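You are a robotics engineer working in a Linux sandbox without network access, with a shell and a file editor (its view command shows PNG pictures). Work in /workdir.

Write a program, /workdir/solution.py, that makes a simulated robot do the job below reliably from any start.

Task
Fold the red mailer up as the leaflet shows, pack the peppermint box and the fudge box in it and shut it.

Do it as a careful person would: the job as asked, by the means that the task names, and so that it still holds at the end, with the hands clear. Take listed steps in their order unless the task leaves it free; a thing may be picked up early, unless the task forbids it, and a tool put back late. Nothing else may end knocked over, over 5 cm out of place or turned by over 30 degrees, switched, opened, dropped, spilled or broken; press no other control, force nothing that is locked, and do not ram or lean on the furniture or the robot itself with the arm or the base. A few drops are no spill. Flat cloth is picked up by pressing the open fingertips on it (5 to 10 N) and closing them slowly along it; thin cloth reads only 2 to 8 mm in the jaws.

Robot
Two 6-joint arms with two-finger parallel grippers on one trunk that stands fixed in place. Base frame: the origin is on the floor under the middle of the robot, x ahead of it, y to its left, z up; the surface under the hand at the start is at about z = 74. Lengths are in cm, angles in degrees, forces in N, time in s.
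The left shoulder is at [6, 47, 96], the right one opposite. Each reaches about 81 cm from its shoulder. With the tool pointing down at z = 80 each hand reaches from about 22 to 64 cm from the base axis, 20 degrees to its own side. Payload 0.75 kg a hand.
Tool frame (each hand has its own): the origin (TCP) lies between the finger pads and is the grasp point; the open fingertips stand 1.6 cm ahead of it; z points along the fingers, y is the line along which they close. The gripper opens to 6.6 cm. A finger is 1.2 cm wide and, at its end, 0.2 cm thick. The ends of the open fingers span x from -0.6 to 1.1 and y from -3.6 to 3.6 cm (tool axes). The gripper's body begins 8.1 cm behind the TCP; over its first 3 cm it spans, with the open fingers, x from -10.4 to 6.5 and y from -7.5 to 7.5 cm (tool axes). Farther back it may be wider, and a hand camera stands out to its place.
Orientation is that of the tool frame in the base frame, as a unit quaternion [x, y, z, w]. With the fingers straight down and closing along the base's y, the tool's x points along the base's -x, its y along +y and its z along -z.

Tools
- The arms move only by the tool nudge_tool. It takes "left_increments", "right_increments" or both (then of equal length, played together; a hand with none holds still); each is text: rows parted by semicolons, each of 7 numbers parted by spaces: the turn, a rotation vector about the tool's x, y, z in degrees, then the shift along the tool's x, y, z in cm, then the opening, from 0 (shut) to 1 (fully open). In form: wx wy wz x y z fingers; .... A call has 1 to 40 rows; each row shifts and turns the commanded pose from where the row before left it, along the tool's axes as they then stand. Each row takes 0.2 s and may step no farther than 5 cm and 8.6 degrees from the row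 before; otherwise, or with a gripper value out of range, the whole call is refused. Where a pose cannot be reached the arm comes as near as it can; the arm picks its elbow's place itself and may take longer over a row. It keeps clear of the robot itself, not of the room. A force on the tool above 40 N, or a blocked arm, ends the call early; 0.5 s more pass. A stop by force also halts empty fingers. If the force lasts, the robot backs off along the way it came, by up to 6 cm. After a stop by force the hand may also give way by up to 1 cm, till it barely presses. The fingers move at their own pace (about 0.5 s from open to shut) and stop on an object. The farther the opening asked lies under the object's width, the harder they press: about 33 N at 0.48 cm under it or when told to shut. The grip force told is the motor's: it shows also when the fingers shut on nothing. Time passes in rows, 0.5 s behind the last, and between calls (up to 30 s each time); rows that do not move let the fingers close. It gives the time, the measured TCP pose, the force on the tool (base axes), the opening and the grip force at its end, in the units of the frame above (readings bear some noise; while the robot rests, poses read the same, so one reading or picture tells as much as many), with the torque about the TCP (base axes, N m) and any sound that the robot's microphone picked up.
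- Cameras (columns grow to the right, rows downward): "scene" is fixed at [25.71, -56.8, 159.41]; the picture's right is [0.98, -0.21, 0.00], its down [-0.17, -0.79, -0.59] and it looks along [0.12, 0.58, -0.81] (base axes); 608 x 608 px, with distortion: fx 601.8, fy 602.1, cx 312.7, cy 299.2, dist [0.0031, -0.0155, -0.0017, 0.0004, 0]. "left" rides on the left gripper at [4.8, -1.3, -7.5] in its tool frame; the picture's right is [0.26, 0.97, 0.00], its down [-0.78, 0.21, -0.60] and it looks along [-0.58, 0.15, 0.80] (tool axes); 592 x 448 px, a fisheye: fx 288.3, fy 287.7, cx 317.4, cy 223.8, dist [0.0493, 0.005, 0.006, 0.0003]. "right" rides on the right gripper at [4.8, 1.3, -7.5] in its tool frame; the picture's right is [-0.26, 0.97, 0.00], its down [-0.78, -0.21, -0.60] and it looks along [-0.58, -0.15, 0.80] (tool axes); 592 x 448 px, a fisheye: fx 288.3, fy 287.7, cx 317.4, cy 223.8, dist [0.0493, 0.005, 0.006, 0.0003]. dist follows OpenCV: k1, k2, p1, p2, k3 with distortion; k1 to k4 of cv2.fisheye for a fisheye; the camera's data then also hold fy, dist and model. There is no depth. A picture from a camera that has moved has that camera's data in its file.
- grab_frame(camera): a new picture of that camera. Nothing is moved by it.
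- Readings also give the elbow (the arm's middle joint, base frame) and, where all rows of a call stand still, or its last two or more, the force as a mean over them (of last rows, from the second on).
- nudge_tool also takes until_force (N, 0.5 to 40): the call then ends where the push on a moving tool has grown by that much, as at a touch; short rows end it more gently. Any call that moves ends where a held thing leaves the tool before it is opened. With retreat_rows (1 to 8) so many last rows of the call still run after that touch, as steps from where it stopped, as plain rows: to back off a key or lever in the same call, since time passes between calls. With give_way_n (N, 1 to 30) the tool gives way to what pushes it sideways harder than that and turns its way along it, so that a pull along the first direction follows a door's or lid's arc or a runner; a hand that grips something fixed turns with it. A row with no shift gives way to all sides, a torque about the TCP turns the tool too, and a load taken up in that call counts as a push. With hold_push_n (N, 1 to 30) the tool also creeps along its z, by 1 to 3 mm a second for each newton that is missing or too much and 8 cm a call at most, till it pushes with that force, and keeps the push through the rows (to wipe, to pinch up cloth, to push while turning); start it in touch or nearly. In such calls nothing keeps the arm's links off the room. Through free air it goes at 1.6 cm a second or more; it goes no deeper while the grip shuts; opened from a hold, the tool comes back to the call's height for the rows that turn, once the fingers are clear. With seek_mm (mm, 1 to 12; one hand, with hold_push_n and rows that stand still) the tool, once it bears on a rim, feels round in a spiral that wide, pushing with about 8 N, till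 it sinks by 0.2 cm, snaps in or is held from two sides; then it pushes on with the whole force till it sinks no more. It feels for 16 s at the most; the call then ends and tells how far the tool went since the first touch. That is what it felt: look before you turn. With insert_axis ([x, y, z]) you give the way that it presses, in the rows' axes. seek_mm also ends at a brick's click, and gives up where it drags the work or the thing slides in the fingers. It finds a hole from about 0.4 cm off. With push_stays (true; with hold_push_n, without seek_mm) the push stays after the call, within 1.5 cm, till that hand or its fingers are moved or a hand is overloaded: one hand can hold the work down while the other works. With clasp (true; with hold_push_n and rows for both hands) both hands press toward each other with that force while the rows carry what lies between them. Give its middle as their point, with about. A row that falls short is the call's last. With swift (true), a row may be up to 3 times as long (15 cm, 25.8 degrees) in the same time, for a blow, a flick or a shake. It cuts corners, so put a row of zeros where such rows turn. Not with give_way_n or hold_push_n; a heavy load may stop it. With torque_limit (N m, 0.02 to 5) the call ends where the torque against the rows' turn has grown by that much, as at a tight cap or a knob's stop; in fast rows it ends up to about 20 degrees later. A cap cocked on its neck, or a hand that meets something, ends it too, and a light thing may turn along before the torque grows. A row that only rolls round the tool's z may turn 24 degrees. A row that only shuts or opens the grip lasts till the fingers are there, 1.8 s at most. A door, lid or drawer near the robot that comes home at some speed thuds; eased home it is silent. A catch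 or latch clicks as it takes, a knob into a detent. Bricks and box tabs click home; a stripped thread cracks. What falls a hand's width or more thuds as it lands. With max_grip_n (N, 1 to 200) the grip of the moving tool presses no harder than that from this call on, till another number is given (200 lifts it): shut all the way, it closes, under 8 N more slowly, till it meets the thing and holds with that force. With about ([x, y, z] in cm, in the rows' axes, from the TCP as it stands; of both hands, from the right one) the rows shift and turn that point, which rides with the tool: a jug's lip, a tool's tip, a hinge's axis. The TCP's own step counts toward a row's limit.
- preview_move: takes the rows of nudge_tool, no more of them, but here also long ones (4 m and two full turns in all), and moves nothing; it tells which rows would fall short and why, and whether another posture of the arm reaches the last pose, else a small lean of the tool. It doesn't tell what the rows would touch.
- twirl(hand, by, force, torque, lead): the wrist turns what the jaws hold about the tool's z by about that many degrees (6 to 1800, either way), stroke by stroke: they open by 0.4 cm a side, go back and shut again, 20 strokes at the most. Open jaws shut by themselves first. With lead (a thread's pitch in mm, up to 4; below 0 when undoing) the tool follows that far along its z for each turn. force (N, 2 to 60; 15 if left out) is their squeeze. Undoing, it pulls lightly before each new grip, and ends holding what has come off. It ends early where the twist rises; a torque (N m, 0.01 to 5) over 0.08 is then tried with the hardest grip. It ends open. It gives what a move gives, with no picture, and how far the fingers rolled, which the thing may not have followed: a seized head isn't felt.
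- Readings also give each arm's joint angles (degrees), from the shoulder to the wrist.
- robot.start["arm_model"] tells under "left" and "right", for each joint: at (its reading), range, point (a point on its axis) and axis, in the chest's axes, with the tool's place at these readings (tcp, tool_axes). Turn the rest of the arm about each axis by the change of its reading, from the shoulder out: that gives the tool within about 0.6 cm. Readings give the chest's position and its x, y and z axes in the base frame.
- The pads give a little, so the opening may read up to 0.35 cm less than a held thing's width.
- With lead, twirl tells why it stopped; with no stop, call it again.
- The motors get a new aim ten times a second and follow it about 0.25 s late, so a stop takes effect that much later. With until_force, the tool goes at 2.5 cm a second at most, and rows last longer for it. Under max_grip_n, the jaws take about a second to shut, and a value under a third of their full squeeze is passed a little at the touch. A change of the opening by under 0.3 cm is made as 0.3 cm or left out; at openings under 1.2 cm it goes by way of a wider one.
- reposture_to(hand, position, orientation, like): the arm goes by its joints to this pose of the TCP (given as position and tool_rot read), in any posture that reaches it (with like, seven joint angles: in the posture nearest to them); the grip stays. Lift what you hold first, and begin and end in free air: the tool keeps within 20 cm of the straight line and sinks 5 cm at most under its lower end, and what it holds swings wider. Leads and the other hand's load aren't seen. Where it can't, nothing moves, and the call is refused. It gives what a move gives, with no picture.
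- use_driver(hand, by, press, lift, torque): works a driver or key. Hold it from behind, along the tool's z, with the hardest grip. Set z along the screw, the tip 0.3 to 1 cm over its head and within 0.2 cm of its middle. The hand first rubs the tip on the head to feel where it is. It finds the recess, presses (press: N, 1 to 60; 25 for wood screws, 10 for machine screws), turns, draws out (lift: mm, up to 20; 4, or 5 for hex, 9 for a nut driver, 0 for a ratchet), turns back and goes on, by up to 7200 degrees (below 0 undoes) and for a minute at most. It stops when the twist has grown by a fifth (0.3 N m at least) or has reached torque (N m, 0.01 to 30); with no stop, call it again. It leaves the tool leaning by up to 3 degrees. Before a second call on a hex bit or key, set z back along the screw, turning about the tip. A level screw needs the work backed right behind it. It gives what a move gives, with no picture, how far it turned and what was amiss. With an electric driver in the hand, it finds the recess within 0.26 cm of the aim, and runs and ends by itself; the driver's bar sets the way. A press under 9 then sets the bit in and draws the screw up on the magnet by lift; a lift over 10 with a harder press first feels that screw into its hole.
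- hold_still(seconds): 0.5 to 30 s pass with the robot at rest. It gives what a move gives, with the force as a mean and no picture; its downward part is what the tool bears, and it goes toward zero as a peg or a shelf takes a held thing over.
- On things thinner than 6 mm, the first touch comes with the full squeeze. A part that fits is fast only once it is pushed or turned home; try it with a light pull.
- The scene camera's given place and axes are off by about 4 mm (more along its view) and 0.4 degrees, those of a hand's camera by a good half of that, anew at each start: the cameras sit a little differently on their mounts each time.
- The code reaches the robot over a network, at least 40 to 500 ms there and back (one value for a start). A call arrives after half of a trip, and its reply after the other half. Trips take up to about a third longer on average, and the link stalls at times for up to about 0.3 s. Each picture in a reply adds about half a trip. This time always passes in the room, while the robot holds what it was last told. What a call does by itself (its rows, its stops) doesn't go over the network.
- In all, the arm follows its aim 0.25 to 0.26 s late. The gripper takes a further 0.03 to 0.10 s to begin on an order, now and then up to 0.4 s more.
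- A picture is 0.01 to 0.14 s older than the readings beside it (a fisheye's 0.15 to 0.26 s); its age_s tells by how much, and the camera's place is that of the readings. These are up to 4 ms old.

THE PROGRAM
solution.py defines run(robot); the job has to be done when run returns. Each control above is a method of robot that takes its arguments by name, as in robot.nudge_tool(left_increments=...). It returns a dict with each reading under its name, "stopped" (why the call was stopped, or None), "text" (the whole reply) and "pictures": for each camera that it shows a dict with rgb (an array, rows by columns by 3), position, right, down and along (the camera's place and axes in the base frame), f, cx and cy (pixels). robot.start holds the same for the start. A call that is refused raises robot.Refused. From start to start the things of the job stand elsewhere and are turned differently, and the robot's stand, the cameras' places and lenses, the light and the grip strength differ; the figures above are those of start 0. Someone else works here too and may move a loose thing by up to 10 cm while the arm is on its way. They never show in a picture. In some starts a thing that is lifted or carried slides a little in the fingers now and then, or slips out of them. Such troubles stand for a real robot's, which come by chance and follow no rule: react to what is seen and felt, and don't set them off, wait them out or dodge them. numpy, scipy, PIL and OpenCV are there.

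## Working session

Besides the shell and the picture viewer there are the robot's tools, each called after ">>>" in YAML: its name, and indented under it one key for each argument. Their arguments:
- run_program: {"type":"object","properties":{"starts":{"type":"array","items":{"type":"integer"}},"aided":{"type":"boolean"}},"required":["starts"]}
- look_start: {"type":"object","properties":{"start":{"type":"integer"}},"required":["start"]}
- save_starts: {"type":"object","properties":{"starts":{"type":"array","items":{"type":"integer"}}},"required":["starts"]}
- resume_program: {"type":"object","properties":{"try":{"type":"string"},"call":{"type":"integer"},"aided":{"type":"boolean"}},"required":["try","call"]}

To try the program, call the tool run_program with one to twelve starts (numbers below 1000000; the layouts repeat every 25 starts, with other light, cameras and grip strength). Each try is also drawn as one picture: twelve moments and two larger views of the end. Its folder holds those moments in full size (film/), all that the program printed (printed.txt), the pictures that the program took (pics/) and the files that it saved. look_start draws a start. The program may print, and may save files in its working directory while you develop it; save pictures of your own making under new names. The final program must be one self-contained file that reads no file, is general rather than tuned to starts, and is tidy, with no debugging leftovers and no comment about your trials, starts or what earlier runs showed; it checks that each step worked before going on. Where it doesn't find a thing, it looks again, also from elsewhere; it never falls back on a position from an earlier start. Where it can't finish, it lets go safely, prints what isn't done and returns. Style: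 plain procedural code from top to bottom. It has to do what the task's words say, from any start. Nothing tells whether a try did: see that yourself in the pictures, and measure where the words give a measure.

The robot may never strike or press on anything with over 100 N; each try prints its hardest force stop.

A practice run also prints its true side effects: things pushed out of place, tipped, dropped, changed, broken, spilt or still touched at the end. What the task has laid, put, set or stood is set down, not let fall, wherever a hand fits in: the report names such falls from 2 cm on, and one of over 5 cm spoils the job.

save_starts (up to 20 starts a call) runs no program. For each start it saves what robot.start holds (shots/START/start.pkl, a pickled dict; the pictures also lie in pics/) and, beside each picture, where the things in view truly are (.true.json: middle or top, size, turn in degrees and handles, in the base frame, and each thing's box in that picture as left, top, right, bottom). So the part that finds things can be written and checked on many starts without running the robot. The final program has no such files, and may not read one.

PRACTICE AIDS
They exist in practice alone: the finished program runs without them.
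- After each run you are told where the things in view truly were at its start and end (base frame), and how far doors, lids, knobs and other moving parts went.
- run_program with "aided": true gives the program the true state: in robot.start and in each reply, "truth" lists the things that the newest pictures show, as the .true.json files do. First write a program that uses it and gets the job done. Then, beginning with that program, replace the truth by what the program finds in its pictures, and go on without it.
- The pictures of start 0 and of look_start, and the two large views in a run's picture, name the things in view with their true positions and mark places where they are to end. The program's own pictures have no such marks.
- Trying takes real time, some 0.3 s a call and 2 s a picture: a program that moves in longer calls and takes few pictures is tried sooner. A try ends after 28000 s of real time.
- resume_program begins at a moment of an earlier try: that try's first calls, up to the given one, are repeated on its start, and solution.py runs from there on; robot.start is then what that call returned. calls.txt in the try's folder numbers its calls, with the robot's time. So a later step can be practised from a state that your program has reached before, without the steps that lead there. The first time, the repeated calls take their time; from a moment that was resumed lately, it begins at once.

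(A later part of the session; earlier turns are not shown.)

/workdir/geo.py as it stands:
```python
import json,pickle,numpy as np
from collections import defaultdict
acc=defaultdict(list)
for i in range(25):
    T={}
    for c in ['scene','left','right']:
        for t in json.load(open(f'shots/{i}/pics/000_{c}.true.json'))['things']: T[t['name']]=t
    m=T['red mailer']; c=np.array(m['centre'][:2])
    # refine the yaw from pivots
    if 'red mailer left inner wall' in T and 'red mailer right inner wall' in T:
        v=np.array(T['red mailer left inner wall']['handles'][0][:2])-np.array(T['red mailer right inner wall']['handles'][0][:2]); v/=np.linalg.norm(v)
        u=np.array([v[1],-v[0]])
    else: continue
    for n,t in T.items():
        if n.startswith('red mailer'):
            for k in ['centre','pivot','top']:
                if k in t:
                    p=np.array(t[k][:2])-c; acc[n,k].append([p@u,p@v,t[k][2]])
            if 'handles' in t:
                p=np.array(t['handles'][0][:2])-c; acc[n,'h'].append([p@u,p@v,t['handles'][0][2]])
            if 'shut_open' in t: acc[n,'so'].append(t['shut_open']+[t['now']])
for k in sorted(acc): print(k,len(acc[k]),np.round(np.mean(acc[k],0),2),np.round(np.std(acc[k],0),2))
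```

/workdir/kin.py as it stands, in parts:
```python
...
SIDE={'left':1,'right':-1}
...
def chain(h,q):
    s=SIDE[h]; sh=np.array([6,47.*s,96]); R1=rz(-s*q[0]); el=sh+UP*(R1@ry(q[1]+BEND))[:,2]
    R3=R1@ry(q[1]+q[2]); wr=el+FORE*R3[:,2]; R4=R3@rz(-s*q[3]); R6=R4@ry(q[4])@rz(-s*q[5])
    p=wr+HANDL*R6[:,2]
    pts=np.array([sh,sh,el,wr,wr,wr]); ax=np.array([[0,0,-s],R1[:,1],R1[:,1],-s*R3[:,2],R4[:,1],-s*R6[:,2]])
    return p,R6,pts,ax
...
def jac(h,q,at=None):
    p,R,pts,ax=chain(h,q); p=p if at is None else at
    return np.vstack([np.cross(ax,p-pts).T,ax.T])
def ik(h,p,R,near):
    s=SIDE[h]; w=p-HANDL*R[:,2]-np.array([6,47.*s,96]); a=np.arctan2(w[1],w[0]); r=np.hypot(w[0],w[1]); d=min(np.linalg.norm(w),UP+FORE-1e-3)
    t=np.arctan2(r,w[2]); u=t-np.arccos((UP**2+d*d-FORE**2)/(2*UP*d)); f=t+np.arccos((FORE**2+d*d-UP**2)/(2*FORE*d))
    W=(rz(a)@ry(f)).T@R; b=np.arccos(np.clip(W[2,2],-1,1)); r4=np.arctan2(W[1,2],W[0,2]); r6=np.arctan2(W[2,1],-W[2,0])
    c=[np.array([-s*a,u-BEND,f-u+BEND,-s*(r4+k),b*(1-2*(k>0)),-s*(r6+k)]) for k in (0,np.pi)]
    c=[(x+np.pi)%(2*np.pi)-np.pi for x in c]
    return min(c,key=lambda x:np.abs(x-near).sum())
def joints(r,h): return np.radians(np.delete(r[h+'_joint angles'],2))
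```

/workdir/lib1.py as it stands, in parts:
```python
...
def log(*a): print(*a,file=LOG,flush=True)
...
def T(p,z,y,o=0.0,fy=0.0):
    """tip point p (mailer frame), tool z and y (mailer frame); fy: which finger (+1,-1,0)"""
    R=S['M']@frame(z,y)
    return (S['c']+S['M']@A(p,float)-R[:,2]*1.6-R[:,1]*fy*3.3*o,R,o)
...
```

```bash
cd /workdir
cat > vis.py <<'E'
import numpy as np,cv2
from scipy.spatial.transform import Rotation as Rot
from scipy.ndimage import map_coordinates
A=np.array
HALF=[(-11.95,1.1),(-11.95,9.7),(-11.75,9.75),(-11.55,12.6),(-10.2,14.85),(-6.3,14.85),(-5.95,14.4),(-5.95,9.85),(-5.8,9.85),(-5.8,16.35),(-5.35,16.35),(-5.15,23.1),
 (5.15,23.1),(5.35,16.35),(5.8,16.35),(5.8,9.85),(5.95,9.85),(5.95,14.4),(6.3,14.85),(10.2,14.85),(11.55,12.6),(11.75,9.75),(11.95,9.7),(12.1,8.8),(12.3,9.9),(12.9,11.1),(13.9,12.2),(17.1,14.3),(20.4,14.3),(22.3,8.9),(23.0,8.9),(23.0,8.35),(26.9,8.35),(27.9,8.1),(28.55,7.4),(28.8,6.4)]
def outline(half=HALF):
    h=A(half,float); return np.vstack([h,(h*[1,-1])[::-1]])
def project(cam,q):
    d=cam['dist']
    if cam['model']=='fisheye':
        r=np.hypot(q[...,0],q[...,1])+1e-9;th=np.arctan2(r,q[...,2]);t2=th*th;k=th*(1+t2*(d[0]+t2*(d[1]+t2*(d[2]+t2*d[3]))))/r
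        x=q[...,0]*k;y=q[...,1]*k
    else:
        x=q[...,0]/q[...,2];y=q[...,1]/q[...,2];r2=x*x+y*y;k=1+d[0]*r2+d[1]*r2**2+d[4]*r2**3
        x,y=x*k+2*d[2]*x*y+d[3]*(r2+2*x*x),y*k+d[2]*(r2+2*y*y)+2*d[3]*x*y
    return np.stack([cam['f']*x+cam['cx'],cam['fy']*y+cam['cy']],-1)
def campose(cam):
    return A(cam['position'],float),Rot.from_matrix(np.stack([cam['right'],cam['down'],cam['along']],1)).as_matrix()
def redness(rgb):
    f=rgb.astype(np.float32); return (f[...,0]-np.maximum(f[...,1],f[...,2]*0.9))/(f[...,0]+25)
def samples(poly,step=0.5,minlen=1.0):
    P=[];N=[];I=[]
    for i,(a,b) in enumerate(zip(poly,np.roll(poly,-1,0))):
        L=np.linalg.norm(b-a)
        if L<minlen: continue
        t=(b-a)/L
        for s in np.linspace(0.35,L-0.35,max(1,int(L/step))): P.append(a+t*s);N.append([-t[1],t[0]]);I.append((i,s/L))
    P,N,I=A(P),A(N),A(I)
    keep=A([cv2.pointPolygonTest(poly.astype(np.float32),tuple(p+n*0.6),False)<0 for p,n in zip(P,N)])&(np.abs(P[:,1])+np.abs(P[:,0]+11.95)>1.3)
    return P[keep],N[keep],I[keep]
def at(img,uv): return map_coordinates(img,[uv[...,1],uv[...,0]],order=1,mode='constant',cval=np.nan)
def edges(cam,red,ok,p,R,P,N,reach):
    uv=project(cam,(P-p)@R); T=np.cross(N,[0,0,1.]); t=project(cam,(P+0.05*T-p)@R)-uv; o=project(cam,(P+0.05*N-p)@R)-uv
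    n=t[:,::-1]*[1,-1]; n/=np.linalg.norm(n,axis=1)[:,None]; n*=np.sign((n*o).sum(1))[:,None]
    s=np.arange(-reach-3,reach+3.01,0.5); L=uv[:,None]+s[None,:,None]*n[:,None]
    v=at(red,L); g=at(ok,L); k=4
    inn,out=v[:,:-2*k],v[:,2*k:]; d=np.nan_to_num(inn-out)*(np.nan_to_num(g[:,2*k:])>0.5)*(np.nan_to_num(inn)>0.3)
    j=np.argmax(d*(1-0.3*np.abs(s[k:-k])/(reach+3)),1); ii=np.arange(len(P)); good=d[ii,j]>0.2
    w=v[ii[:,None],np.clip(j[:,None]+k+np.arange(-5,6),0,len(s)-1)]; fr=np.clip((w-w[:,-1:])/(w[:,:1]-w[:,-1:]+1e-9),0,1)
    off=s[j+k]-2.75+0.5*fr.sum(1); good&=np.isfinite(off)
    return uv+np.nan_to_num(off)[:,None]*n,n,good
def fitcam(cam,P,N,p,R):
    red=cv2.GaussianBlur(redness(cam['rgb']),(0,0),0.7); g=cam['rgb'].astype(np.float32)
    ok=((g.mean(2)>0.75*np.median(g[red>0.35].mean(1)))).astype(np.float32)
    x=np.zeros(6); f=lambda x:(p+x[:3],Rot.from_rotvec(x[3:]).as_matrix()@R)
    for reach in (30,30,20,12,8,5,3,3):
        uv,n,good=edges(cam,red,ok,*f(x),P,N,reach)
        def res(x): a,B=f(x); return ((project(cam,(P[good]-a)@B)-uv[good])*n[good]).sum(1)
        for it in range(4):
            r=res(x); J=np.stack([(res(x+1e-4*e)-r)/1e-4 for e in np.eye(6)],1); w=1/(1+(r/(reach/4))**2)
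            pri=np.diag([1,1,1,100,100,100.])*0.2*reach/3
            x=x-np.linalg.solve(J.T@(J*w[:,None])+pri,J.T@(w*r)+pri@x)
    r=res(x)
    return f(x),r,good,uv,n
E
cat > t.py <<'E'
from vis import *; from kin import *
import pickle
np.set_printoptions(precision=2,suppress=True,linewidth=170)
P2,N2,I=samples(outline()); out=[]; ims=[]
for run in ('007_start7','007_start0'):
  C=pickle.load(open(f'runs/{run}/cal.pkl','rb')); T={t['name']:t for t in C['start']['truth']}
  c=A([*T['red mailer']['centre'][:2],74.]); v=A(T['red mailer left inner wall']['handles'][0])-A(T['red mailer right inner wall']['handles'][0]); v/=np.linalg.norm(v); M=np.stack([[v[1],-v[0],0],v,[0,0,1]],1)
  P=np.c_[P2,np.full(len(P2),0.3)];N=np.c_[N2,0*P2[:,0]]
  for h in SIDE:
    for i,d in enumerate(C['data']):
        if 'pics' not in d: continue
        cam=d['pics'][h]; p,R=campose(cam); p,R=M.T@(p-c),M.T@R
        (p1,R1),r,good,uv,n=fitcam(cam,P,N,p,R)
        out.append(dict(run=run,h=h,i=i,cam={k:v for k,v in cam.items() if k!='rgb'},p0=p,R0=R,p=p1,R=R1,r=r,good=good,uv=uv,n=n,rd=d['r'],c=c,M=M,cmd=d['cmd'][h]))
        if i<10 : print(run,h,i,good.sum(),np.median(np.abs(r)).round(2),(np.abs(r)<1).mean().round(2),M@(p1-p),np.degrees(M@Rot.from_matrix(R1@R.T).as_rotvec()))
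        if i in(3,9) and run=='007_start0':
            im=cam['rgb'][...,::-1].copy()
            for a in project(cam,(P-p1)@R1): cv2.circle(im,tuple(int(round(b)) for b in a),1,(0,255,0),-1)
            for a in project(cam,(P-p)@R): cv2.circle(im,tuple(int(round(b)) for b in a),1,(255,0,0),-1)
            ims.append(im)
pickle.dump(out,open('fits.pkl','wb'))
cv2.imwrite('pics/t.png',np.vstack([np.hstack(ims[:2]),np.hstack(ims[2:])]))
E
time python3 t.py
```

```text
007_start7 left 0 155 0.16 0.92 [-0.39 -0.01 -0.2 ] [ 1.64  1.28 -1.56]
007_start7 left 3 158 0.17 0.94 [-0.2   0.34 -0.35] [ 1.87  0.2  -0.31]
007_start7 left 5 158 0.2 0.94 [-0.21  0.38 -0.33] [ 1.93  0.16 -0.35]
007_start7 left 6 234 0.15 0.96 [-0.47 -0.56  0.14] [-1.45 -0.19 -1.52]
007_start7 left 9 155 0.19 1.0 [-0.5  -0.45 -0.03] [-1.3   0.31 -1.35]
007_start7 right 0 153 0.18 0.98 [ 0.23 -0.03  0.45] [ 0.32 -0.02  0.91]
007_start7 right 3 83 0.17 0.99 [-0.01 -0.09  0.27] [-0.09  0.06  1.42]
007_start7 right 5 82 0.17 0.96 [ 0.   -0.16  0.28] [0.05 0.15 1.31]
007_start7 right 6 187 0.17 0.96 [ 0.15 -0.08  0.45] [ 0.44 -0.3   0.87]
007_start7 right 9 162 0.17 0.94 [ 0.2  -0.24  0.27] [ 0.54 -0.26  1.18]
007_start0 left 0 111 0.18 0.92 [-0.31 -0.19 -0.19] [ 1.64 -0.47 -0.03]
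007_start0 left 3 195 0.19 0.96 [-0.3  -0.21 -0.04] [ 1.5  -0.71  0.43]
007_start0 left 5 198 0.16 0.96 [-0.32 -0.22 -0.03] [ 1.52 -0.73  0.5 ]
007_start0 left 6 114 0.14 0.99 [-0.24 -0.17 -0.09] [ 1.04 -1.19  0.26]
007_start0 left 9 172 0.24 0.97 [-0.33 -0.08 -0.18] [ 1.27  0.12 -0.5 ]
007_start0 right 0 67 0.21 0.88 [ 0.07 -0.71  0.55] [ 1.21 -1.57  0.24]
007_start0 right 3 179 0.2 0.97 [-0.2  -0.59  0.5 ] [ 2.52 -0.97  1.25]
007_start0 right 5 177 0.21 0.95 [-0.24 -0.56  0.53] [ 2.54 -1.04  1.28]
007_start0 right 6 141 0.19 0.95 [ 0.11 -0.86  0.38] [ 1.05 -2.87 -1.01]
007_start0 right 9 127 0.19 0.94 [-0.13 -0.79  0.34] [ 0.72 -1.99  0.39]
real	0m9.141s
user	0m8.801s
sys	0m0.399s
```

View /workdir/pics/t.png

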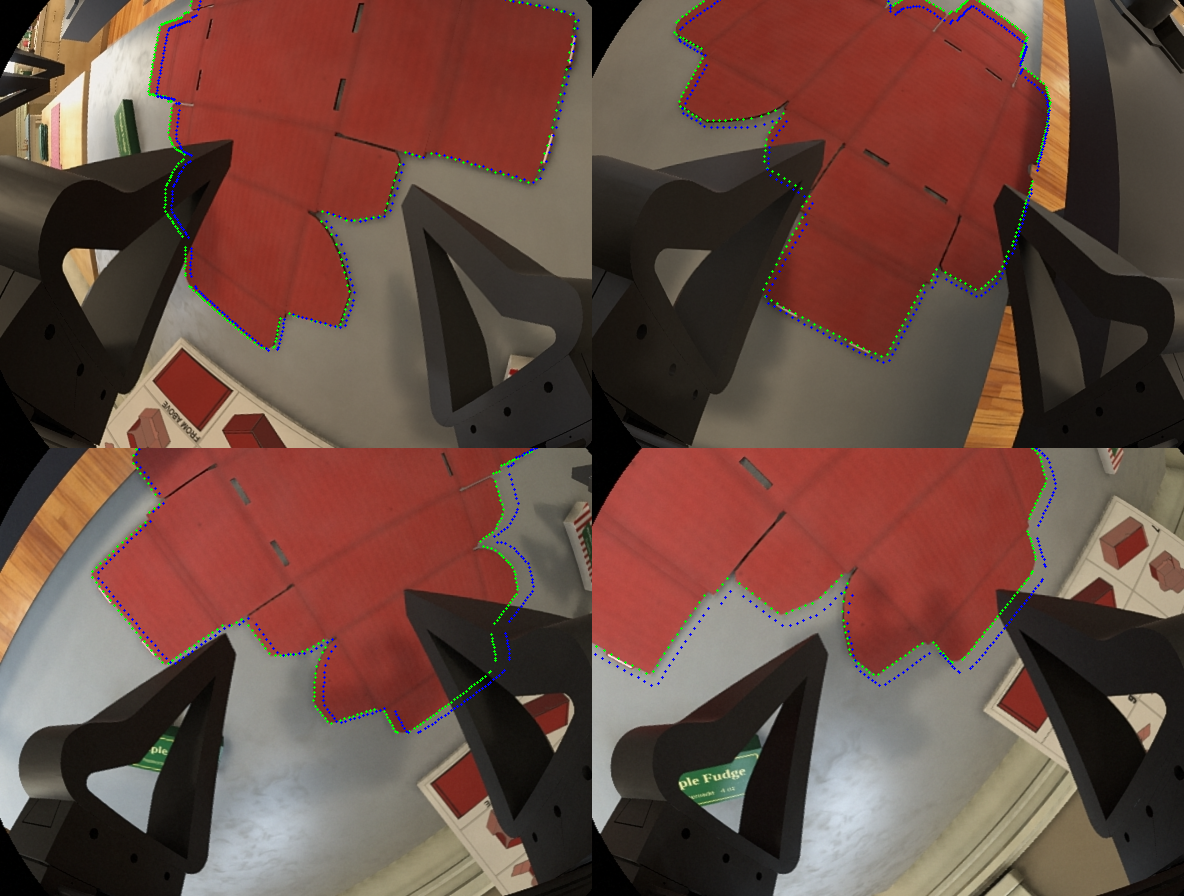

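```bash
cd /workdir; cat > t2.py <<'E'
from vis import *; from kin import *
import pickle
from scipy.optimize import least_squares
np.set_printoptions(precision=2,suppress=True,linewidth=170)
F=pickle.load(open('fits.pkl','rb'))
def grav(h,q):
    p,R,pts,ax=chain(h,q); g=A([0,0,-9.81]); 
    ms=[(0.8,(pts[1]+pts[2])/2,2),(0.35,pts[2]+(pts[3]-pts[2])*.35,3),(0.4,pts[2]+(pts[3]-pts[2])*.9,4),(0.8,pts[3]+R@A([-0.8,0,8.]),6)]
    return A([sum(m*np.cross((c-pts[j])/100,g)@ax[j] for m,c,n in ms if j<n) for j in range(6)])
for run in ('007_start7','007_start0'):
  for h in SIDE:
    D=[f for f in F if f['run']==run and f['h']==h and f['good'].sum()>90 and (np.abs(f['r'])<1).mean()>.85]
    Q=[joints(f['rd'],h) for f in D]; G=A([grav(h,q) for q in Q])
    rows=[];ys=[]
    for f,q,g in zip(D,Q,G):
        pc=f['M']@f['p0']+f['c']; J=jac(h,q,pc); Rc=f['M']@f['R0']
        y=np.r_[f['M']@(f['p']-f['p0']),f['M']@Rot.from_matrix(f['R']@f['R0'].T).as_rotvec()]
        Jc=np.zeros((6,6)); Jc[:3,:3]=Rc; Jc[3:,3:]=Rc*np.pi/180; J=J*np.pi/180
        rows.append(dict(off=J,cam=Jc,comp=J*g,back=J*np.tanh(g/0.03),J=J)); ys.append(y)
    W=A([1,1,1,15,15,15.])
    print(run,h,len(D),'grav range',G.min(0),G.max(0))
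    for keys in (['off','cam'],['off','cam','comp'],['off','cam','back'],['off','cam','comp','back']):
        X=np.vstack([np.hstack([r[k] for k in keys])*W[:,None] for r in rows]); y=np.concatenate([a*W for a in ys])
        pr=np.concatenate([{'off':[1.5]*6,'cam':[.15]*3+[.15]*3,'comp':[1,1,1,3,3,3],'back':[1]*6}[k] for k in keys])
        x=np.linalg.solve(X.T@X+np.diag((0.05/pr)**2),X.T@y); r=(y-X@x).reshape(-1,6)/W; r[:,3:]*=57.3
        print('  ',keys,r.std(0)); 
        if len(keys)==4: print(x.reshape(-1,6))
E
python3 t2.py
```

```text
007_start7 left 20 grav range [ 0.    4.61  2.45 -0.36 -0.46 -0.  ] [0.   7.64 3.71 0.   0.2  0.05]
   ['off', 'cam'] [0.05 0.06 0.05 0.15 0.15 0.09]
   ['off', 'cam', 'comp'] [0.04 0.07 0.04 0.15 0.12 0.09]
   ['off', 'cam', 'back'] [0.04 0.06 0.06 0.14 0.12 0.11]
   ['off', 'cam', 'comp', 'back'] [0.04 0.07 0.04 0.14 0.11 0.09]
[[ 0.48  0.5  -0.63 -1.81  1.09  1.73]
 [ 0.14  0.17  0.19 -0.05  0.15  0.07]
 [ 0.   -0.1   0.18  0.13 -0.58  0.49]
 [ 0.    0.22 -0.28  0.25  0.07  0.18]]
007_start7 right 22 grav range [ 0.    4.99  2.9  -0.42 -0.19  0.01] [ 0.    7.24  3.77 -0.06  0.15  0.04]
   ['off', 'cam'] [0.07 0.04 0.05 0.08 0.13 0.1 ]
   ['off', 'cam', 'comp'] [0.06 0.04 0.05 0.07 0.12 0.1 ]
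   ['off', 'cam', 'back'] [0.06 0.04 0.05 0.07 0.12 0.1 ]
   ['off', 'cam', 'comp', 'back'] [0.06 0.03 0.05 0.07 0.12 0.1 ]
[[-0.09 -0.18 -0.09  0.24  0.73 -1.24]
 [ 0.04  0.27  0.05 -0.04  0.03  0.  ]
 [ 0.   -0.02  0.01  0.83 -0.38  0.38]
 [ 0.   -0.08 -0.04  0.   -0.01  0.43]]
007_start0 left 24 grav range [ 0.    5.32  2.35 -0.43 -0.31 -0.01] [ 0.    8.43  3.67 -0.09  0.09  0.05]
   ['off', 'cam'] [0.06 0.07 0.04 0.23 0.11 0.12]
   ['off', 'cam', 'comp'] [0.05 0.06 0.05 0.24 0.1  0.12]
   ['off', 'cam', 'back'] [0.06 0.07 0.04 0.23 0.1  0.12]
   ['off', 'cam', 'comp', 'back'] [0.05 0.06 0.05 0.24 0.1  0.12]
[[ 0.61  0.05 -0.22 -0.98 -0.74  1.29]
 [-0.07  0.01 -0.1  -0.35 -0.07 -0.06]
 [ 0.   -0.04  0.19  0.16 -0.02 -0.9 ]
 [ 0.    0.02 -0.1   0.34  0.03  0.16]]
007_start0 right 23 grav range [ 0.    3.05  1.63 -0.24 -0.46 -0.01] [0.   6.22 3.5  0.02 0.34 0.05]
   ['off', 'cam'] [0.08 0.08 0.06 0.16 0.18 0.07]
   ['off', 'cam', 'comp'] [0.06 0.08 0.06 0.16 0.19 0.05]
   ['off', 'cam', 'back'] [0.07 0.08 0.06 0.16 0.17 0.07]
   ['off', 'cam', 'comp', 'back'] [0.06 0.08 0.06 0.17 0.19 0.06]
[[-0.91 -0.71  0.74  2.17 -1.49 -3.68]
 [ 0.    0.12 -0.32  0.17  0.34  0.2 ]
 [ 0.    0.02  0.08  0.19 -0.34  0.58]
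 [ 0.   -0.32  0.33 -0.15  0.09 -0.12]]
```

```bash
cd /workdir
cat > t3.py <<'E'
from kin import *
import pickle
np.set_printoptions(precision=2,suppress=True,linewidth=170)
D=pickle.load(open(f'runs/007_start0/cal.pkl','rb'))['data']
for h in SIDE:
  for lam in (0,0.02,0.05,0.1,0.3,1,10):
    X=[];Y=[]
    for d in D:
        r=d['r'];q=joints(r,h);e=np.degrees(ik(h,*d['cmd'][h],q)-q);J=jac(h,q); J[:3]/=100
        Wd=np.diag([0,0,0,lam,lam,lam])
        G=np.linalg.solve(J@J.T+Wd,J)
        X.append(np.hstack([G*e,G])[:3]);Y.append(r[h+'_wrist_force'])
    X=np.vstack(X);Y=np.concatenate(Y);k=np.linalg.lstsq(X,Y,rcond=None)[0];print(h,lam,k,np.std(Y-X@k).round(2),np.std(Y).round(2))
E
python3 t3.py
cat > t4.py <<'E'
from vis import *
import pickle
from scipy.optimize import least_squares
from scipy.sparse import lil_matrix
F=[f for f in pickle.load(open('fits.pkl','rb')) if f['good'].sum()>100]
H0=A(HALF); P2,N2,I=samples(outline()); i0=I[:,0].astype(int); s=I[:,1:]
def pts(H):
    o=outline(H); return np.c_[o[i0]*(1-s)+o[(i0+1)%len(o)]*s,np.full(len(s),.3)]
n=H0.size
def res(x):
    P=pts(H0+x[:n].reshape(-1,2)); R=[x[:n]*3]
    for k,f in enumerate(F):
        y=x[n+6*k:n+6*k+6]; g=f['good']
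        R.append(((project(f['cam'],(P[g]-f['p']-y[:3])@(Rot.from_rotvec(y[3:]).as_matrix()@f['R']))-f['uv'][g])*f['n'][g]).sum(1))
    return np.concatenate(R)
x=np.zeros(n+6*len(F)); m=len(res(x)); Sp=lil_matrix((m,len(x))); Sp[:,:n]=1; a=n
for k,f in enumerate(F): b=a+f['good'].sum(); Sp[a:b,n+6*k:n+6*k+6]=1; a=b
o=least_squares(res,x,jac_sparsity=Sp,loss='cauchy',f_scale=0.4,x_scale='jac',max_nfev=12)
print(np.median(np.abs(res(x))),np.median(np.abs(o.fun)))
print([tuple(map(float,a)) for a in np.round(H0+o.x[:n].reshape(-1,2),2)])
E
time python3 t4.py
```

```text
left 0 [-1.42 -2.04 -2.67 -0.46  0.38  0.67 -0.44 -0.36  0.49  0.01 -0.53  0.13] 2.81 7.34
left 0.02 [-1.44 -2.06 -2.81 -0.54  0.25  0.81 -0.44 -0.48  0.42  0.02 -0.65  0.06] 2.82 7.34
left 0.05 [-1.48 -2.1  -2.98 -0.45 -0.03  0.81 -0.39 -0.39  0.57  0.02 -0.61  0.09] 2.84 7.34
left 0.1 [-1.53 -2.16 -3.21 -0.3  -0.58  0.71 -0.26 -0.15  0.88 -0.   -0.43  0.18] 2.87 7.34
left 0.3 [-1.54 -2.34 -4.01 -0.5  -2.63  0.23 -0.    0.66  1.53  0.18  0.49  0.58] 2.91 7.34
left 1 [-1.53 -2.4  -5.65 -4.21 -3.64 -1.59 -0.3   1.37  1.24 -0.4   2.04  0.68] 3.1 7.34
left 10 [-1.72 -2.14 -7.02 -9.79 -1.72 -7.74 -1.53  1.08  0.48  0.38  2.61 -7.53] 3.57 7.34
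right 0 [-1.27 -2.13 -3.12 -0.08 -0.42  0.08  1.86 -0.12 -0.02 -1.98  0.1  -2.07] 1.64 5.38
right 0.02 [-1.43 -2.09 -3.23 -0.07 -0.41  0.11  1.65 -0.2  -0.08 -1.83 -0.02 -1.98] 1.69 5.38
right 0.05 [-1.46 -2.06 -3.3  -0.08 -0.52  0.08  1.71 -0.16 -0.04 -1.96 -0.01 -2.07] 1.74 5.38
right 0.1 [-1.48 -2.03 -3.39 -0.15 -0.75 -0.03  2.11 -0.08  0.01 -2.55  0.07 -2.44] 1.8 5.38
right 0.3 [-1.73 -1.93 -3.67 -0.66 -1.37 -0.45  3.52  0.18  0.03 -5.61  0.31 -3.4 ] 1.9 5.38
right 1 [-2.11 -1.86 -3.97 -1.35 -1.47 -0.33  1.78  0.32  0.06 -4.61 -0.01 -1.25] 2.16 5.38
right 10 [-2.34 -1.9  -3.81 -0.55 -0.6   3.35  0.3   0.42  0.32 -1.64  0.24 -2.87] 2.48 5.38
0.17351689765299988 0.10021029217809697
[(-11.97, 1.1), (-11.97, 9.7), (-11.76, 9.81), (-11.57, 12.46), (-10.17, 14.87), (-6.3, 14.87), (-5.95, 14.4), (-5.95, 9.85), (-5.88, 9.85), (-5.81, 16.35), (-5.39, 17.21), (-5.12, 23.07), (5.11, 23.08), (5.38, 17.02), (5.8, 16.35), (5.84, 9.85), (5.95, 9.85), (5.95, 14.4), (6.3, 14.86), (10.17, 14.86), (11.56, 12.43), (11.76, 9.83), (11.95, 9.7), (12.1, 8.8), (12.34, 9.82), (12.95, 11.0), (13.94, 12.2), (16.82, 14.25), (20.44, 14.23), (22.32, 8.96), (23.0, 8.9), (22.99, 8.36), (26.75, 8.35), (27.56, 7.99), (28.48, 7.18), (28.8, 6.37)]
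real	0m11.074s
user	0m12.001s
sys	0m0.406s
```

```bash
cd /workdir; mkdir -p src old; mv lib0.py lib1.py t2.py t3.py t4.py geo.py old/; cat > src/a_kin.py <<'E'
import cv2
import numpy as np
from scipy.ndimage import map_coordinates
from scipy.spatial.transform import Rotation as Rot

A = np.array
RAD = np.pi / 180
HANDS = ('left', 'right')
SIDE = {'left': 1, 'right': -1}
S = {}


class Trouble(Exception):
    """A step that could not be done."""


# ---------------------------------------------------------------- arm geometry
UPPER, FORE, WRIST, BEND = 30.594, 30.0, 19.95, np.arctan2(6, 30)
TIP, JAW = 1.6, 3.3


def unit(v):
    return A(v, float) / np.linalg.norm(v)


def rx(a):
    return A([[1, 0, 0], [0, np.cos(a), -np.sin(a)], [0, np.sin(a), np.cos(a)]])


def ry(a):
    return A([[np.cos(a), 0, np.sin(a)], [0, 1, 0], [-np.sin(a), 0, np.cos(a)]])


def rz(a):
    return A([[np.cos(a), -np.sin(a), 0], [np.sin(a), np.cos(a), 0], [0, 0, 1]])


def turn_of(R):
    return Rot.from_matrix(R).as_rotvec()


def turned(w):
    return Rot.from_rotvec(w).as_matrix()


def chain(hand, q):
    """TCP, tool axes, and a point and the axis of each joint."""
    s, shoulder = SIDE[hand], S['shoulder'][hand]
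    R1 = rz(-s * q[0])
    elbow = shoulder + UPPER * (R1 @ ry(q[1] + BEND))[:, 2]
    R3 = R1 @ ry(q[1] + q[2])
    wrist = elbow + FORE * R3[:, 2]
    R4 = R3 @ rz(-s * q[3])
    R = R4 @ ry(q[4]) @ rz(-s * q[5])
    points = A([shoulder, shoulder, elbow, wrist, wrist, wrist])
    axes = A([[0, 0, -s], R1[:, 1], R1[:, 1], -s * R3[:, 2], R4[:, 1], -s * R[:, 2]])
    return wrist + WRIST * R[:, 2], R, points, axes


def jacobian(hand, q, point):
    points, axes = chain(hand, q)[2:]
    return np.vstack([np.cross(axes, point - points).T, axes.T])


def joints_for(hand, p, R):
    """Joint angles for a TCP pose, elbow up and wrist bent forward."""
    s = SIDE[hand]
    w = p - WRIST * R[:, 2] - S['shoulder'][hand]
    d = np.linalg.norm(w)
    if d > UPPER + FORE - 0.2:
        raise Trouble('a place is out of reach of the %s hand' % hand)
    swing, slope = np.arctan2(w[1], w[0]), np.arctan2(np.hypot(w[0], w[1]), w[2])
    upper = slope - np.arccos((UPPER ** 2 + d * d - FORE ** 2) / (2 * UPPER * d))
    fore = slope + np.arccos((FORE ** 2 + d * d - UPPER ** 2) / (2 * FORE * d))
    W = (rz(swing) @ ry(fore)).T @ R
    return A([-s * swing, upper - BEND, fore - upper + BEND, -s * np.arctan2(W[1, 2], W[0, 2]),
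              np.arccos(np.clip(W[2, 2], -1, 1)), -s * np.arctan2(W[2, 1], -W[2, 0])])


E
cat > src/b_move.py <<'E'
# ---------------------------------------------------------------- moving
# A stance is (point between the fingertips, tool axes, opening) in the mailer's frame:
# origin under the middle of its floor, u toward the lid, v to the left, z up.
STIFFNESS = A([145, 210, 280, 35, 60, 20]) / RAD
LAG_UP = A([0.25, 0.6, 0.55, 0.35, 0.15, 0.2]) * RAD
LAG_DOWN = A([-0.25, -0.9, -0.35, -0.35, -0.3, -0.2]) * RAD


def read_pose(hand):
    r = S['reading']
    return A(r[hand + '_position'], float), Rot.from_quat(r[hand + '_tool_rot']).as_matrix()


def read_joints(hand):
    return joints_for(hand, *read_pose(hand))


def set_up(robot):
    start = robot.start
    S.update(robot=robot, reading=dict(start), origin=A([0., 0, 74]), axes=np.eye(3), shoulder={}, arm={})
    for hand in HANDS:
        S['shoulder'][hand] = A(start['arm_model'][hand]['point'][1]) + np.round(start['chest position'], 1)
        S['arm'][hand] = dict(offset=np.zeros(6), mount=np.zeros(6), up=LAG_UP.copy(), down=LAG_DOWN.copy(),
                              opening=1.0)
    take_readings_as_aim()


def take_readings_as_aim():
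    for hand in HANDS:
        S['arm'][hand].update(sent=read_pose(hand), aim=read_joints(hand), way=np.zeros(6), push=np.zeros(3),
                              trim=np.zeros(6))


def stance_of(hand, q):
    p, R = chain(hand, q + S['arm'][hand]['offset'])[:2]
    return S['axes'].T @ (p + TIP * R[:, 2] - S['origin']), S['axes'].T @ R, S['arm'][hand]['opening']


def where(hand):
    return stance_of(hand, read_joints(hand))


def aimed(hand):
    return stance_of(hand, S['arm'][hand]['aim'])


def motor_angles(hand, p, R):
    R = S['axes'] @ R
    return joints_for(hand, S['origin'] + S['axes'] @ p - TIP * R[:, 2], R) - S['arm'][hand]['offset']


def row_to(hand, q, opening, push):
    """The row that takes the joints to q, led by their friction and by the wanted push."""
    arm = S['arm'][hand]
    p, R = chain(hand, q)[:2]
    bend = jacobian(hand, q, p + TIP * R[:, 2])[:3].T @ (S['axes'] @ push) / STIFFNESS
    arm['way'] = np.clip(arm['way'] + (q - arm['aim']) / (0.06 * RAD), -1, 1)
    lead = arm['down'] + (arm['up'] - arm['down']) * (arm['way'] + 1) / 2
    p, R = chain(hand, q + lead + bend + arm['trim'])[:2]
    p0, R0 = arm['sent']
    w, d = turn_of(R0.T @ R), R0.T @ (p - p0)
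    w, d = w / max(1, np.linalg.norm(w) / (8.4 * RAD)), d / max(1, np.linalg.norm(d) / 4.9)
    arm.update(sent=(p0 + R0 @ d, R0 @ turned(w)), aim=q, opening=opening, push=push)
    return ' '.join('%.4f' % x for x in (*w / RAD, *d, opening))


def send(rows, **options):
    """Plays rows; False if the robot stopped short."""
    count = len(next(iter(rows.values())))
    for first in range(0, count, 40):
        reply = S['robot'].nudge_tool(**{hand + '_increments': ';'.join(rows[hand][first:first + 40])
                                         for hand in rows}, **options)
        S['reading'].update(reply)
        if reply['stopped'] or 'out of reach' in reply['text']:
            note('stop', reply['stopped'] or [k for k in reply if 'reach' in k])
            take_readings_as_aim()
            return False
    return True


def move(step=2.5, pushes=None, **paths):
    """Takes each named hand through its stances; paths of equal length run in step."""
    paths = {hand: [aimed(hand)] + (path if isinstance(path, list) else [path]) for hand, path in paths.items()}
    legs = max(len(path) for path in paths.values())
    rows = {hand: [] for hand in paths}
    for leg in range(1, legs):
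        ends = {hand: (path[min(leg, len(path)) - 1], path[min(leg, len(path) - 1)]) for hand, path in paths.items()}
        n = int(np.ceil(max(max(np.linalg.norm(b[0] - a[0]) / step, np.linalg.norm(turn_of(a[1].T @ b[1])) / (6 * RAD),
                                0.5) for a, b in ends.values()) - 1e-6))
        for hand, (a, b) in ends.items():
            before = S['arm'][hand]['push']
            after = A((pushes or {}).get(hand, before), float)
            for t in np.arange(1, n + 1) / n:
                q = motor_angles(hand, a[0] + t * (b[0] - a[0]), a[1] @ turned(t * turn_of(a[1].T @ b[1])))
                rows[hand].append(row_to(hand, q, a[2] + t * (b[2] - a[2]), before + t * (after - before)))
    return send(rows)


def settle(*hands, within=0.08, tries=3):
    """In free air: relearns each joint's lag and closes what is left of the way."""
    for attempt in range(tries + 1):
        rows = {}
        for hand in hands:
            arm, q = S['arm'][hand], read_joints(hand)
            miss = arm['aim'] - q
            lag = joints_for(hand, *arm['sent']) - q
            arm['up'] = np.where(arm['way'] > 0.99, arm['up'] + np.clip(lag - arm['up'], -0.01, 0.01) * 0.8, arm['up'])
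            arm['down'] = np.where(arm['way'] < -0.99, arm['down'] + np.clip(lag - arm['down'], -0.01, 0.01) * 0.8,
                                   arm['down'])
            if np.linalg.norm(where(hand)[0] - aimed(hand)[0]) > within and attempt < tries:
                arm['way'] = np.where(np.abs(miss) > 0.04 * RAD, np.sign(miss), arm['way'] * 0.9)
                rows[hand] = [row_to(hand, arm['aim'], arm['opening'], arm['push'])]
        if not rows:
            return
        send(rows)


def tool(z, y):
    """Tool axes with the fingers along z, closing as nearly along y as can be."""
    z = unit(z)
    y = unit(A(y) - z * (A(y) @ z))
    return np.stack([np.cross(y, z), y, z], 1)


def stance(point, R, opening=0.0, finger=0):
    """The stance that has the tip of one finger (+1, -1 along the tool's y; 0: between them) at point."""
    return A(point, float) - finger * JAW * opening * R[:, 1], R, opening


E
cat > src/c_see.py <<'E'
# ---------------------------------------------------------------- seeing
CARD = 0.3
HALF_OUTLINE = A([(-11.97, 1.1), (-11.97, 9.7), (-11.76, 9.81), (-11.57, 12.45), (-10.17, 14.87), (-6.3, 14.87),
                  (-5.95, 14.4), (-5.95, 9.85), (-5.85, 9.85), (-5.81, 16.35), (-5.4, 16.35), (-5.12, 23.07),
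                  (5.12, 23.07), (5.4, 16.35), (5.81, 16.35), (5.85, 9.85), (5.95, 9.85), (5.95, 14.4), (6.3, 14.87),
                  (10.17, 14.87), (11.57, 12.45), (11.76, 9.81), (11.95, 9.7), (12.1, 8.8), (12.34, 9.82),
                  (12.95, 11.0), (13.94, 12.2), (16.82, 14.25), (20.44, 14.23), (22.32, 8.96), (23.0, 8.9),
                  (23.0, 8.36), (26.75, 8.35), (27.56, 7.99), (28.48, 7.18), (28.8, 6.37)])
OUTLINE = np.vstack([HALF_OUTLINE, (HALF_OUTLINE * [1, -1])[::-1]])


def pixels(cam, q):
    """Picture places of points given in the camera's axes."""
    d = cam['dist']
    if cam['model'] == 'fisheye':
        r = np.hypot(q[..., 0], q[..., 1]) + 1e-9
        a = np.arctan2(r, q[..., 2])
        k = a * (1 + a ** 2 * (d[0] + a ** 2 * (d[1] + a ** 2 * (d[2] + a ** 2 * d[3])))) / r
        x, y = q[..., 0] * k, q[..., 1] * k
    else:
        x, y = q[..., 0] / q[..., 2], q[..., 1] / q[..., 2]
        r2 = np.minimum(x * x + y * y, 2)
        k = 1 + d[0] * r2 + d[1] * r2 ** 2 + d[4] * r2 ** 3
        x, y = x * k + 2 * d[2] * x * y + d[3] * (r2 + 2 * x * x), y * k + d[2] * (r2 + 2 * y * y) + 2 * d[3] * x * y
    return np.stack([cam['f'] * x + cam['cx'], cam['fy'] * y + cam['cy']], -1)


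def camera_pose(view):
    """Where the camera truly was, in the base frame, by the calibration so far."""
    p = A(view['position'], float)
    R = Rot.from_matrix(np.stack([view['right'], view['down'], view['along']], 1)).as_matrix()
    if view['name'] == 'scene':
        shift = S.get('scene_shift', np.zeros(6))
        return p + shift[:3], turned(shift[3:]) @ R
    arm = S['arm'][view['name']]
    p0, R0 = chain(view['name'], view['q'])[:2]
    p1, R1 = chain(view['name'], view['q'] + arm['offset'])[:2]
    p, R = p1 + R1 @ R0.T @ (p - p0), R1 @ R0.T @ R
    return p + R @ arm['mount'][:3], R @ turned(arm['mount'][3:])


def camera_at_mailer(view):
    p, R = camera_pose(view)
    return S['axes'].T @ (p - S['origin']), S['axes'].T @ R


def prepared(picture, name):
    view = dict(picture, name=name, q=None if name == 'scene' else read_joints(name))
    rgb = view['rgb'].astype(np.float32)
    view['red'] = cv2.GaussianBlur((rgb[..., 0] - np.maximum(rgb[..., 1], 0.9 * rgb[..., 2])) / (rgb[..., 0] + 25),
                                   (0, 0), 0.7)
    grey, card = rgb.mean(2), view['red'] > 0.35
    view['light'] = (grey > 0.75 * (np.median(grey[card]) if card.any() else 70)).astype(np.float32)
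    return view


def look(name):
    reply = S['robot'].grab_frame(camera=name)
    note_picture(reply)
    return prepared(reply['pictures'][name], name)


def sample(image, uv):
    return map_coordinates(image, [uv[..., 1], uv[..., 0]], order=1, mode='constant', cval=np.nan)


def place_mailer(x, y, angle):
    S['origin'], S['axes'] = A([x, y, S['origin'][2]]), rz(angle)


def mailer_place():
    return A([*S['origin'][:2], np.arctan2(S['axes'][1, 0], S['axes'][0, 0])])


def find_blank(views):
    """Slides the blank's outline over a plan of what is red; returns how well it fits."""
    cell = 0.5
    X, Y = np.meshgrid(np.arange(-10, 90, cell), np.arange(-60, 60, cell), indexing='ij')
    table = np.stack([X, Y, np.full(X.shape, S['origin'][2] + CARD)], -1)
    votes = np.zeros(X.shape, np.float32)
    for view in views:
        p, R = camera_pose(view)
        q = (table - p) @ R
        uv = pixels(view, q)
        red, light = sample(view['red'], uv), sample(view['light'], uv)
        votes += (q[..., 2] > 1) * np.where(red > 0.38, 1.0, np.where((red < 0.25) & (light > 0.5), -1.0, 0.0))
    votes = np.clip(votes, -1, 1)
    best = (-np.inf,)
    for angle in np.arange(-180, 180, 3) * RAD:
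        shape = np.zeros((133, 133), np.float32)
        cv2.fillPoly(shape, [np.round((OUTLINE @ rz(angle)[:2, :2].T)[:, ::-1] / cell + 66).astype(np.int32)], 1)
        shape = 2 * shape - cv2.dilate(shape, np.ones((9, 9)))
        score = cv2.matchTemplate(votes, shape, cv2.TM_CCORR) / np.abs(shape).sum()
        i, j = np.unravel_index(score.argmax(), score.shape)
        best = max(best, (score[i, j], X[i + 66, 0], Y[0, j + 66], angle))
    place_mailer(*best[1:])
    return best[0]


def outline_points():
    """Points along the blank's free edges and their outward normals."""
    points, normals = [], []
    for a, b in zip(OUTLINE, np.roll(OUTLINE, -1, 0)):
        length, t = np.linalg.norm(b - a), unit(b - a)
        for s in np.linspace(0.35, length - 0.35, int(length / 0.5)) if length > 1 else ():
            p, n = a + s * t, A([-t[1], t[0]])
            free = cv2.pointPolygonTest(OUTLINE.astype(np.float32), tuple(p + 0.6 * n), False) < 0
            if free and not (p[0] < -11 and abs(p[1]) < 1.3):
                points.append([*p, CARD])
                normals.append([*n, 0])
    return A(points), A(normals)


def red_edges(view, p, R, points, normals, reach):
    """For each point, where red ends along its normal in the picture: places, normals, found or not."""
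    uv = pixels(view, (points - p) @ R)
    along = pixels(view, (points + 0.05 * np.cross(normals, [0, 0, 1.]) - p) @ R) - uv
    out = pixels(view, (points + 0.05 * normals - p) @ R) - uv
    n = along[:, ::-1] * [1, -1] / np.linalg.norm(along, axis=1)[:, None]
    n *= np.sign((n * out).sum(1))[:, None]
    s = np.arange(-reach - 3, reach + 3.01, 0.5)
    lines = uv[:, None] + s[None, :, None] * n[:, None]
    red, light = sample(view['red'], lines), np.nan_to_num(sample(view['light'], lines))
    drop = np.nan_to_num(red[:, :-8] - red[:, 8:]) * (light[:, 8:] > 0.5) * (np.nan_to_num(red[:, :-8]) > 0.3)
    i, j = np.arange(len(uv)), np.argmax(drop * (1 - 0.3 * np.abs(s[4:-4]) / (reach + 3)), 1)
    near = red[i[:, None], np.clip(j[:, None] + np.arange(-1, 10), 0, len(s) - 1)]
    share = np.clip((near - near[:, -1:]) / (near[:, :1] - near[:, -1:] + 1e-9), 0, 1)
    offset = s[j + 4] - 2.75 + 0.5 * share.sum(1)
    return uv + np.nan_to_num(offset)[:, None] * n, n, (drop[i, j] > 0.2) & np.isfinite(offset)


def robust_fit(misses, x, spread, scale, rounds=4):
    """Gauss-Newton on misses(x), blind to misses far over scale, with x held near 0 by its spread."""
    prior = np.diag(1 / A(spread) ** 2)
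    for _ in range(rounds):
        r = misses(x)
        J = np.stack([(misses(x + 1e-5 * e) - r) / 1e-5 for e in np.eye(len(x))], 1)
        w = 1 / (1 + (r / scale) ** 2) / scale ** 2
        x = x - np.linalg.solve(J.T @ (J * w[:, None]) + prior, J.T @ (w * r) + prior @ x)
    return x


def match_outline(view, keep=None):
    """Fits the camera's pose to the flat blank's edges; stores the pose and the matches in the view."""
    p, R = camera_at_mailer(view)
    points, normals = outline_points()
    if keep is not None:
        points, normals = points[keep(points)], normals[keep(points)]
    x = np.zeros(6)
    for reach in (36, 30, 20, 12, 8, 5, 3, 3):
        uv, n, found = red_edges(view, p + x[:3], turned(x[3:]) @ R, points, normals, reach)

        def misses(x):
            return ((pixels(view, (points[found] - p - x[:3]) @ turned(x[3:]) @ R) - uv[found]) * n[found]).sum(1)
        if found.sum() < 30:
            return False
        x = robust_fit(misses, x, [1.5, 1.5, 1, 0.06, 0.06, 0.06], reach / 4)
    close = np.abs(misses(x)) < 0.8
    view['matches'] = points[found][close], uv[found][close], n[found][close]
    view['fitted'] = p + x[:3], turned(x[3:]) @ R
    return close.sum() >= 70 and close.mean() > 0.7


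def outline_misses(view):
    points, uv, n = view['matches']
    p, R = camera_at_mailer(view)
    return ((pixels(view, (points - p) @ R) - uv) * n).sum(1)


def calibrate(groups):
    """Fits joint offsets, camera mounts and the blank's place in each group of views."""
    places = A([place for place, views in groups])

    def misses(x):
        for i, hand in enumerate(HANDS):
            S['arm'][hand].update(offset=x[12 * i:12 * i + 6], mount=x[12 * i + 6:12 * i + 12])
        S['scene_shift'] = x[24:30]
        result = []
        for place, (_, views) in zip(places + x[30:].reshape(-1, 3), groups):
            place_mailer(*place)
            result += [outline_misses(view) for view in views]
        return np.concatenate(result)
    arm = [0.7 * RAD] * 3 + [2 * RAD] * 3 + [0.2] * 3 + [0.2 * RAD] * 3
    spread = arm + arm + [0.6] * 3 + [0.4 * RAD] * 3 + [5, 5, 0.2] * len(groups)
    x = np.zeros(len(spread))
    for scale in (20, 5, 1.5):
        x = robust_fit(misses, x, A(spread) / 4, scale, rounds=2)
    return np.median(np.abs(misses(x)))


E
cat > src/dev.py <<'E'
import os, pickle, glob, time
SH={'red mailer front wall':'F','red mailer back wall':'B','red mailer lid':'L','red mailer tuck flap':'T'}
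for s_,a_ in(('left','l'),('right','r')):
    for n_,b_ in (('front ear','fe'),('back ear','be'),('outer wall','o'),('wall top','t'),('inner wall','i'),('lid wing','w')): SH[f'red mailer {s_} {n_}']=a_+b_
np.set_printoptions(precision=2,suppress=True,linewidth=200)
def note(*a):
    with open('log.txt','a') as f: print(*a,file=f)
def note_picture(reply):
    if 'truth' in reply: S['reading']['truth']=reply['truth']
def state(tag,hands=HANDS):
    s=''
    for t in sorted(S['reading'].get('truth',[]),key=lambda t:SH.get(t['name'],'')):
        if t['name']=='red mailer':
            p=S['axes'].T@(A(t['centre'])-S['origin']); s=f"M({p[0]:.1f},{p[1]:.1f},{p[2]:.1f},y{t['yaw']+90-mailer_place()[2]/RAD:.0f},t{t['tilt']:.0f}) "+s
        elif t['name'] in SH and abs(t['now'])>0.9: s+=f"{SH[t['name']]}={t['now']:.0f} "
    for h in hands:
        p=where(h)[0]; e=p-aimed(h)[0]; f=S['axes'].T@A(S['reading'][h+'_wrist_force'])
        s+=f"|{h[0]} {p[0]:.1f},{p[1]:.1f},{p[2]:.1f} e{e[0]:.1f},{e[1]:.1f},{e[2]:.1f} f{np.linalg.norm(f):.0f} "
        if S['arm'][h]['opening']<0.05 and S['reading'][h+'_width']>0.05: s+=f"w{S['reading'][h+'_width']:.2f} "
    note(tag,s)
class Counter:
    def __init__(self,robot,n): self.r=robot; self.n=n; self.start=robot.start; self.Refused=robot.Refused
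    def __getattr__(self,k):
        def f(**kw):
            self.n+=1; return getattr(self.r,k)(**kw)
        return f
def stages(robot,steps):
    first=0
    if robot.start['clock']>0:
        for f in sorted(glob.glob('/workdir/runs/*/ck_%.1f.pkl'%robot.start['clock']))[::-1]:
            d=pickle.load(open(f,'rb'))
            if np.allclose(d['S']['reading']['left_position'],robot.start['left_position'],atol=0.06): break
        else: raise SystemExit('no checkpoint')
        S.update(d['S']); S['robot']=Counter(robot,d['n']); first=[s.__name__ for s in steps].index(d['name'])+1
    else: set_up(Counter(robot,0))
    for s in steps[first:]:
        s()
        S['reading'].update(S['robot'].hold_still(seconds=0.5)); S['reading'].pop('pictures',None)
        pickle.dump(dict(S={k:v for k,v in S.items() if k!='robot'},n=S['robot'].n,name=s.__name__),open('ck_%.1f.pkl'%S['reading']['clock'],'wb'))
        state('== %s done, call %d, t=%.0f'%(s.__name__,S['robot'].n,S['reading']['clock']))
E
cat > src/d_survey.py <<'E'
# ---------------------------------------------------------------- finding the mailer
def leaning(hand, lean, swing=0, roll=0):
    """Tool axes leaning in from the hand's own side, swung forward about z and rolled about the fingers."""
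    s = SIDE[hand]
    return rz(s * swing * RAD) @ rx(-s * lean * RAD) @ np.diag([-1., 1, -1]) @ rz(-s * roll * RAD)


def survey():
    views = [prepared(picture, name) for name, picture in S['robot'].start['pictures'].items()]
    note('find', find_blank(views), mailer_place())
    views = []
    for u, v, z, lean, swing, roll in ((0, 13, 22, 15, 0, 0), (6, 12, 12, 25, 25, 40), (-2, 14, 9, 20, -10, 90),
                                       (2, 18, 8, 45, -25, 30), (9, 16, 10, 20, 0, -25), (0, 10, 11, 15, 60, 0),
                                       (1, 14, 14, 40, -30, 80)):
        centre = S['axes'] @ [u, 0, 0]
        move(**{hand: stance(S['axes'].T @ (centre + [0, SIDE[hand] * v, z]), S['axes'].T @ leaning(hand, lean, swing, roll), 1)
                for hand in HANDS}, step=3.5)
        state('survey')
        settle(*HANDS, tries=0)
        for hand in HANDS:
            view = look(hand)
            ok = match_outline(view)
            note(hand, ok, len(view.get('matches', [[]])[0]), read_joints(hand) / RAD)
            if ok:
                views.append(view)
    view = look('scene')
    if match_outline(view):
        views.append(view)
    note('calibrated', calibrate([(mailer_place(), views)]), mailer_place() / [1, 1, RAD], [(S['arm'][h]['offset'] / RAD, S['arm'][h]['mount'][:3], S['arm'][h]['up'] / RAD, S['arm'][h]['down'] / RAD) for h in HANDS])


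E
cat > mk.sh <<'E'
#!/bin/bash
cd /workdir; cat src/[a-z]_*.py src/dev.py $1 > solution.py; python3 -c "import solution"
E
chmod +x mk.sh
cat > lg.sh <<'E'
#!/bin/bash
cd /workdir; n=$(ls runs | tail -1 | cut -c1-3); for d in runs/${n}_*; do echo "# $d"; cat $d/log.txt; grep -A12 Traceback $d/printed.txt; done
E
chmod +x lg.sh
cat > exp.py <<'E'
def test():
    L=lambda v,z: stance([0,v,z],leaning('left',35,-15),0); Rr=lambda v,z: stance([0,-v,z],leaning('right',35,-15),0)
    for v,z in((26,6),(26,3),(25,3),(24.5,3),(24.5,3.5),(24.3,4),(22,4),(22,2),(15,2),(17,2)):
        move(left=L(v,z),right=Rr(v,z)); state('a')
        c=S['robot'].n; settle(*HANDS); state(' s%d'%(S['robot'].n-c))
def run(robot): stages(robot,[survey,test])
E
./mk.sh exp.py
```

```text
(no output)
```

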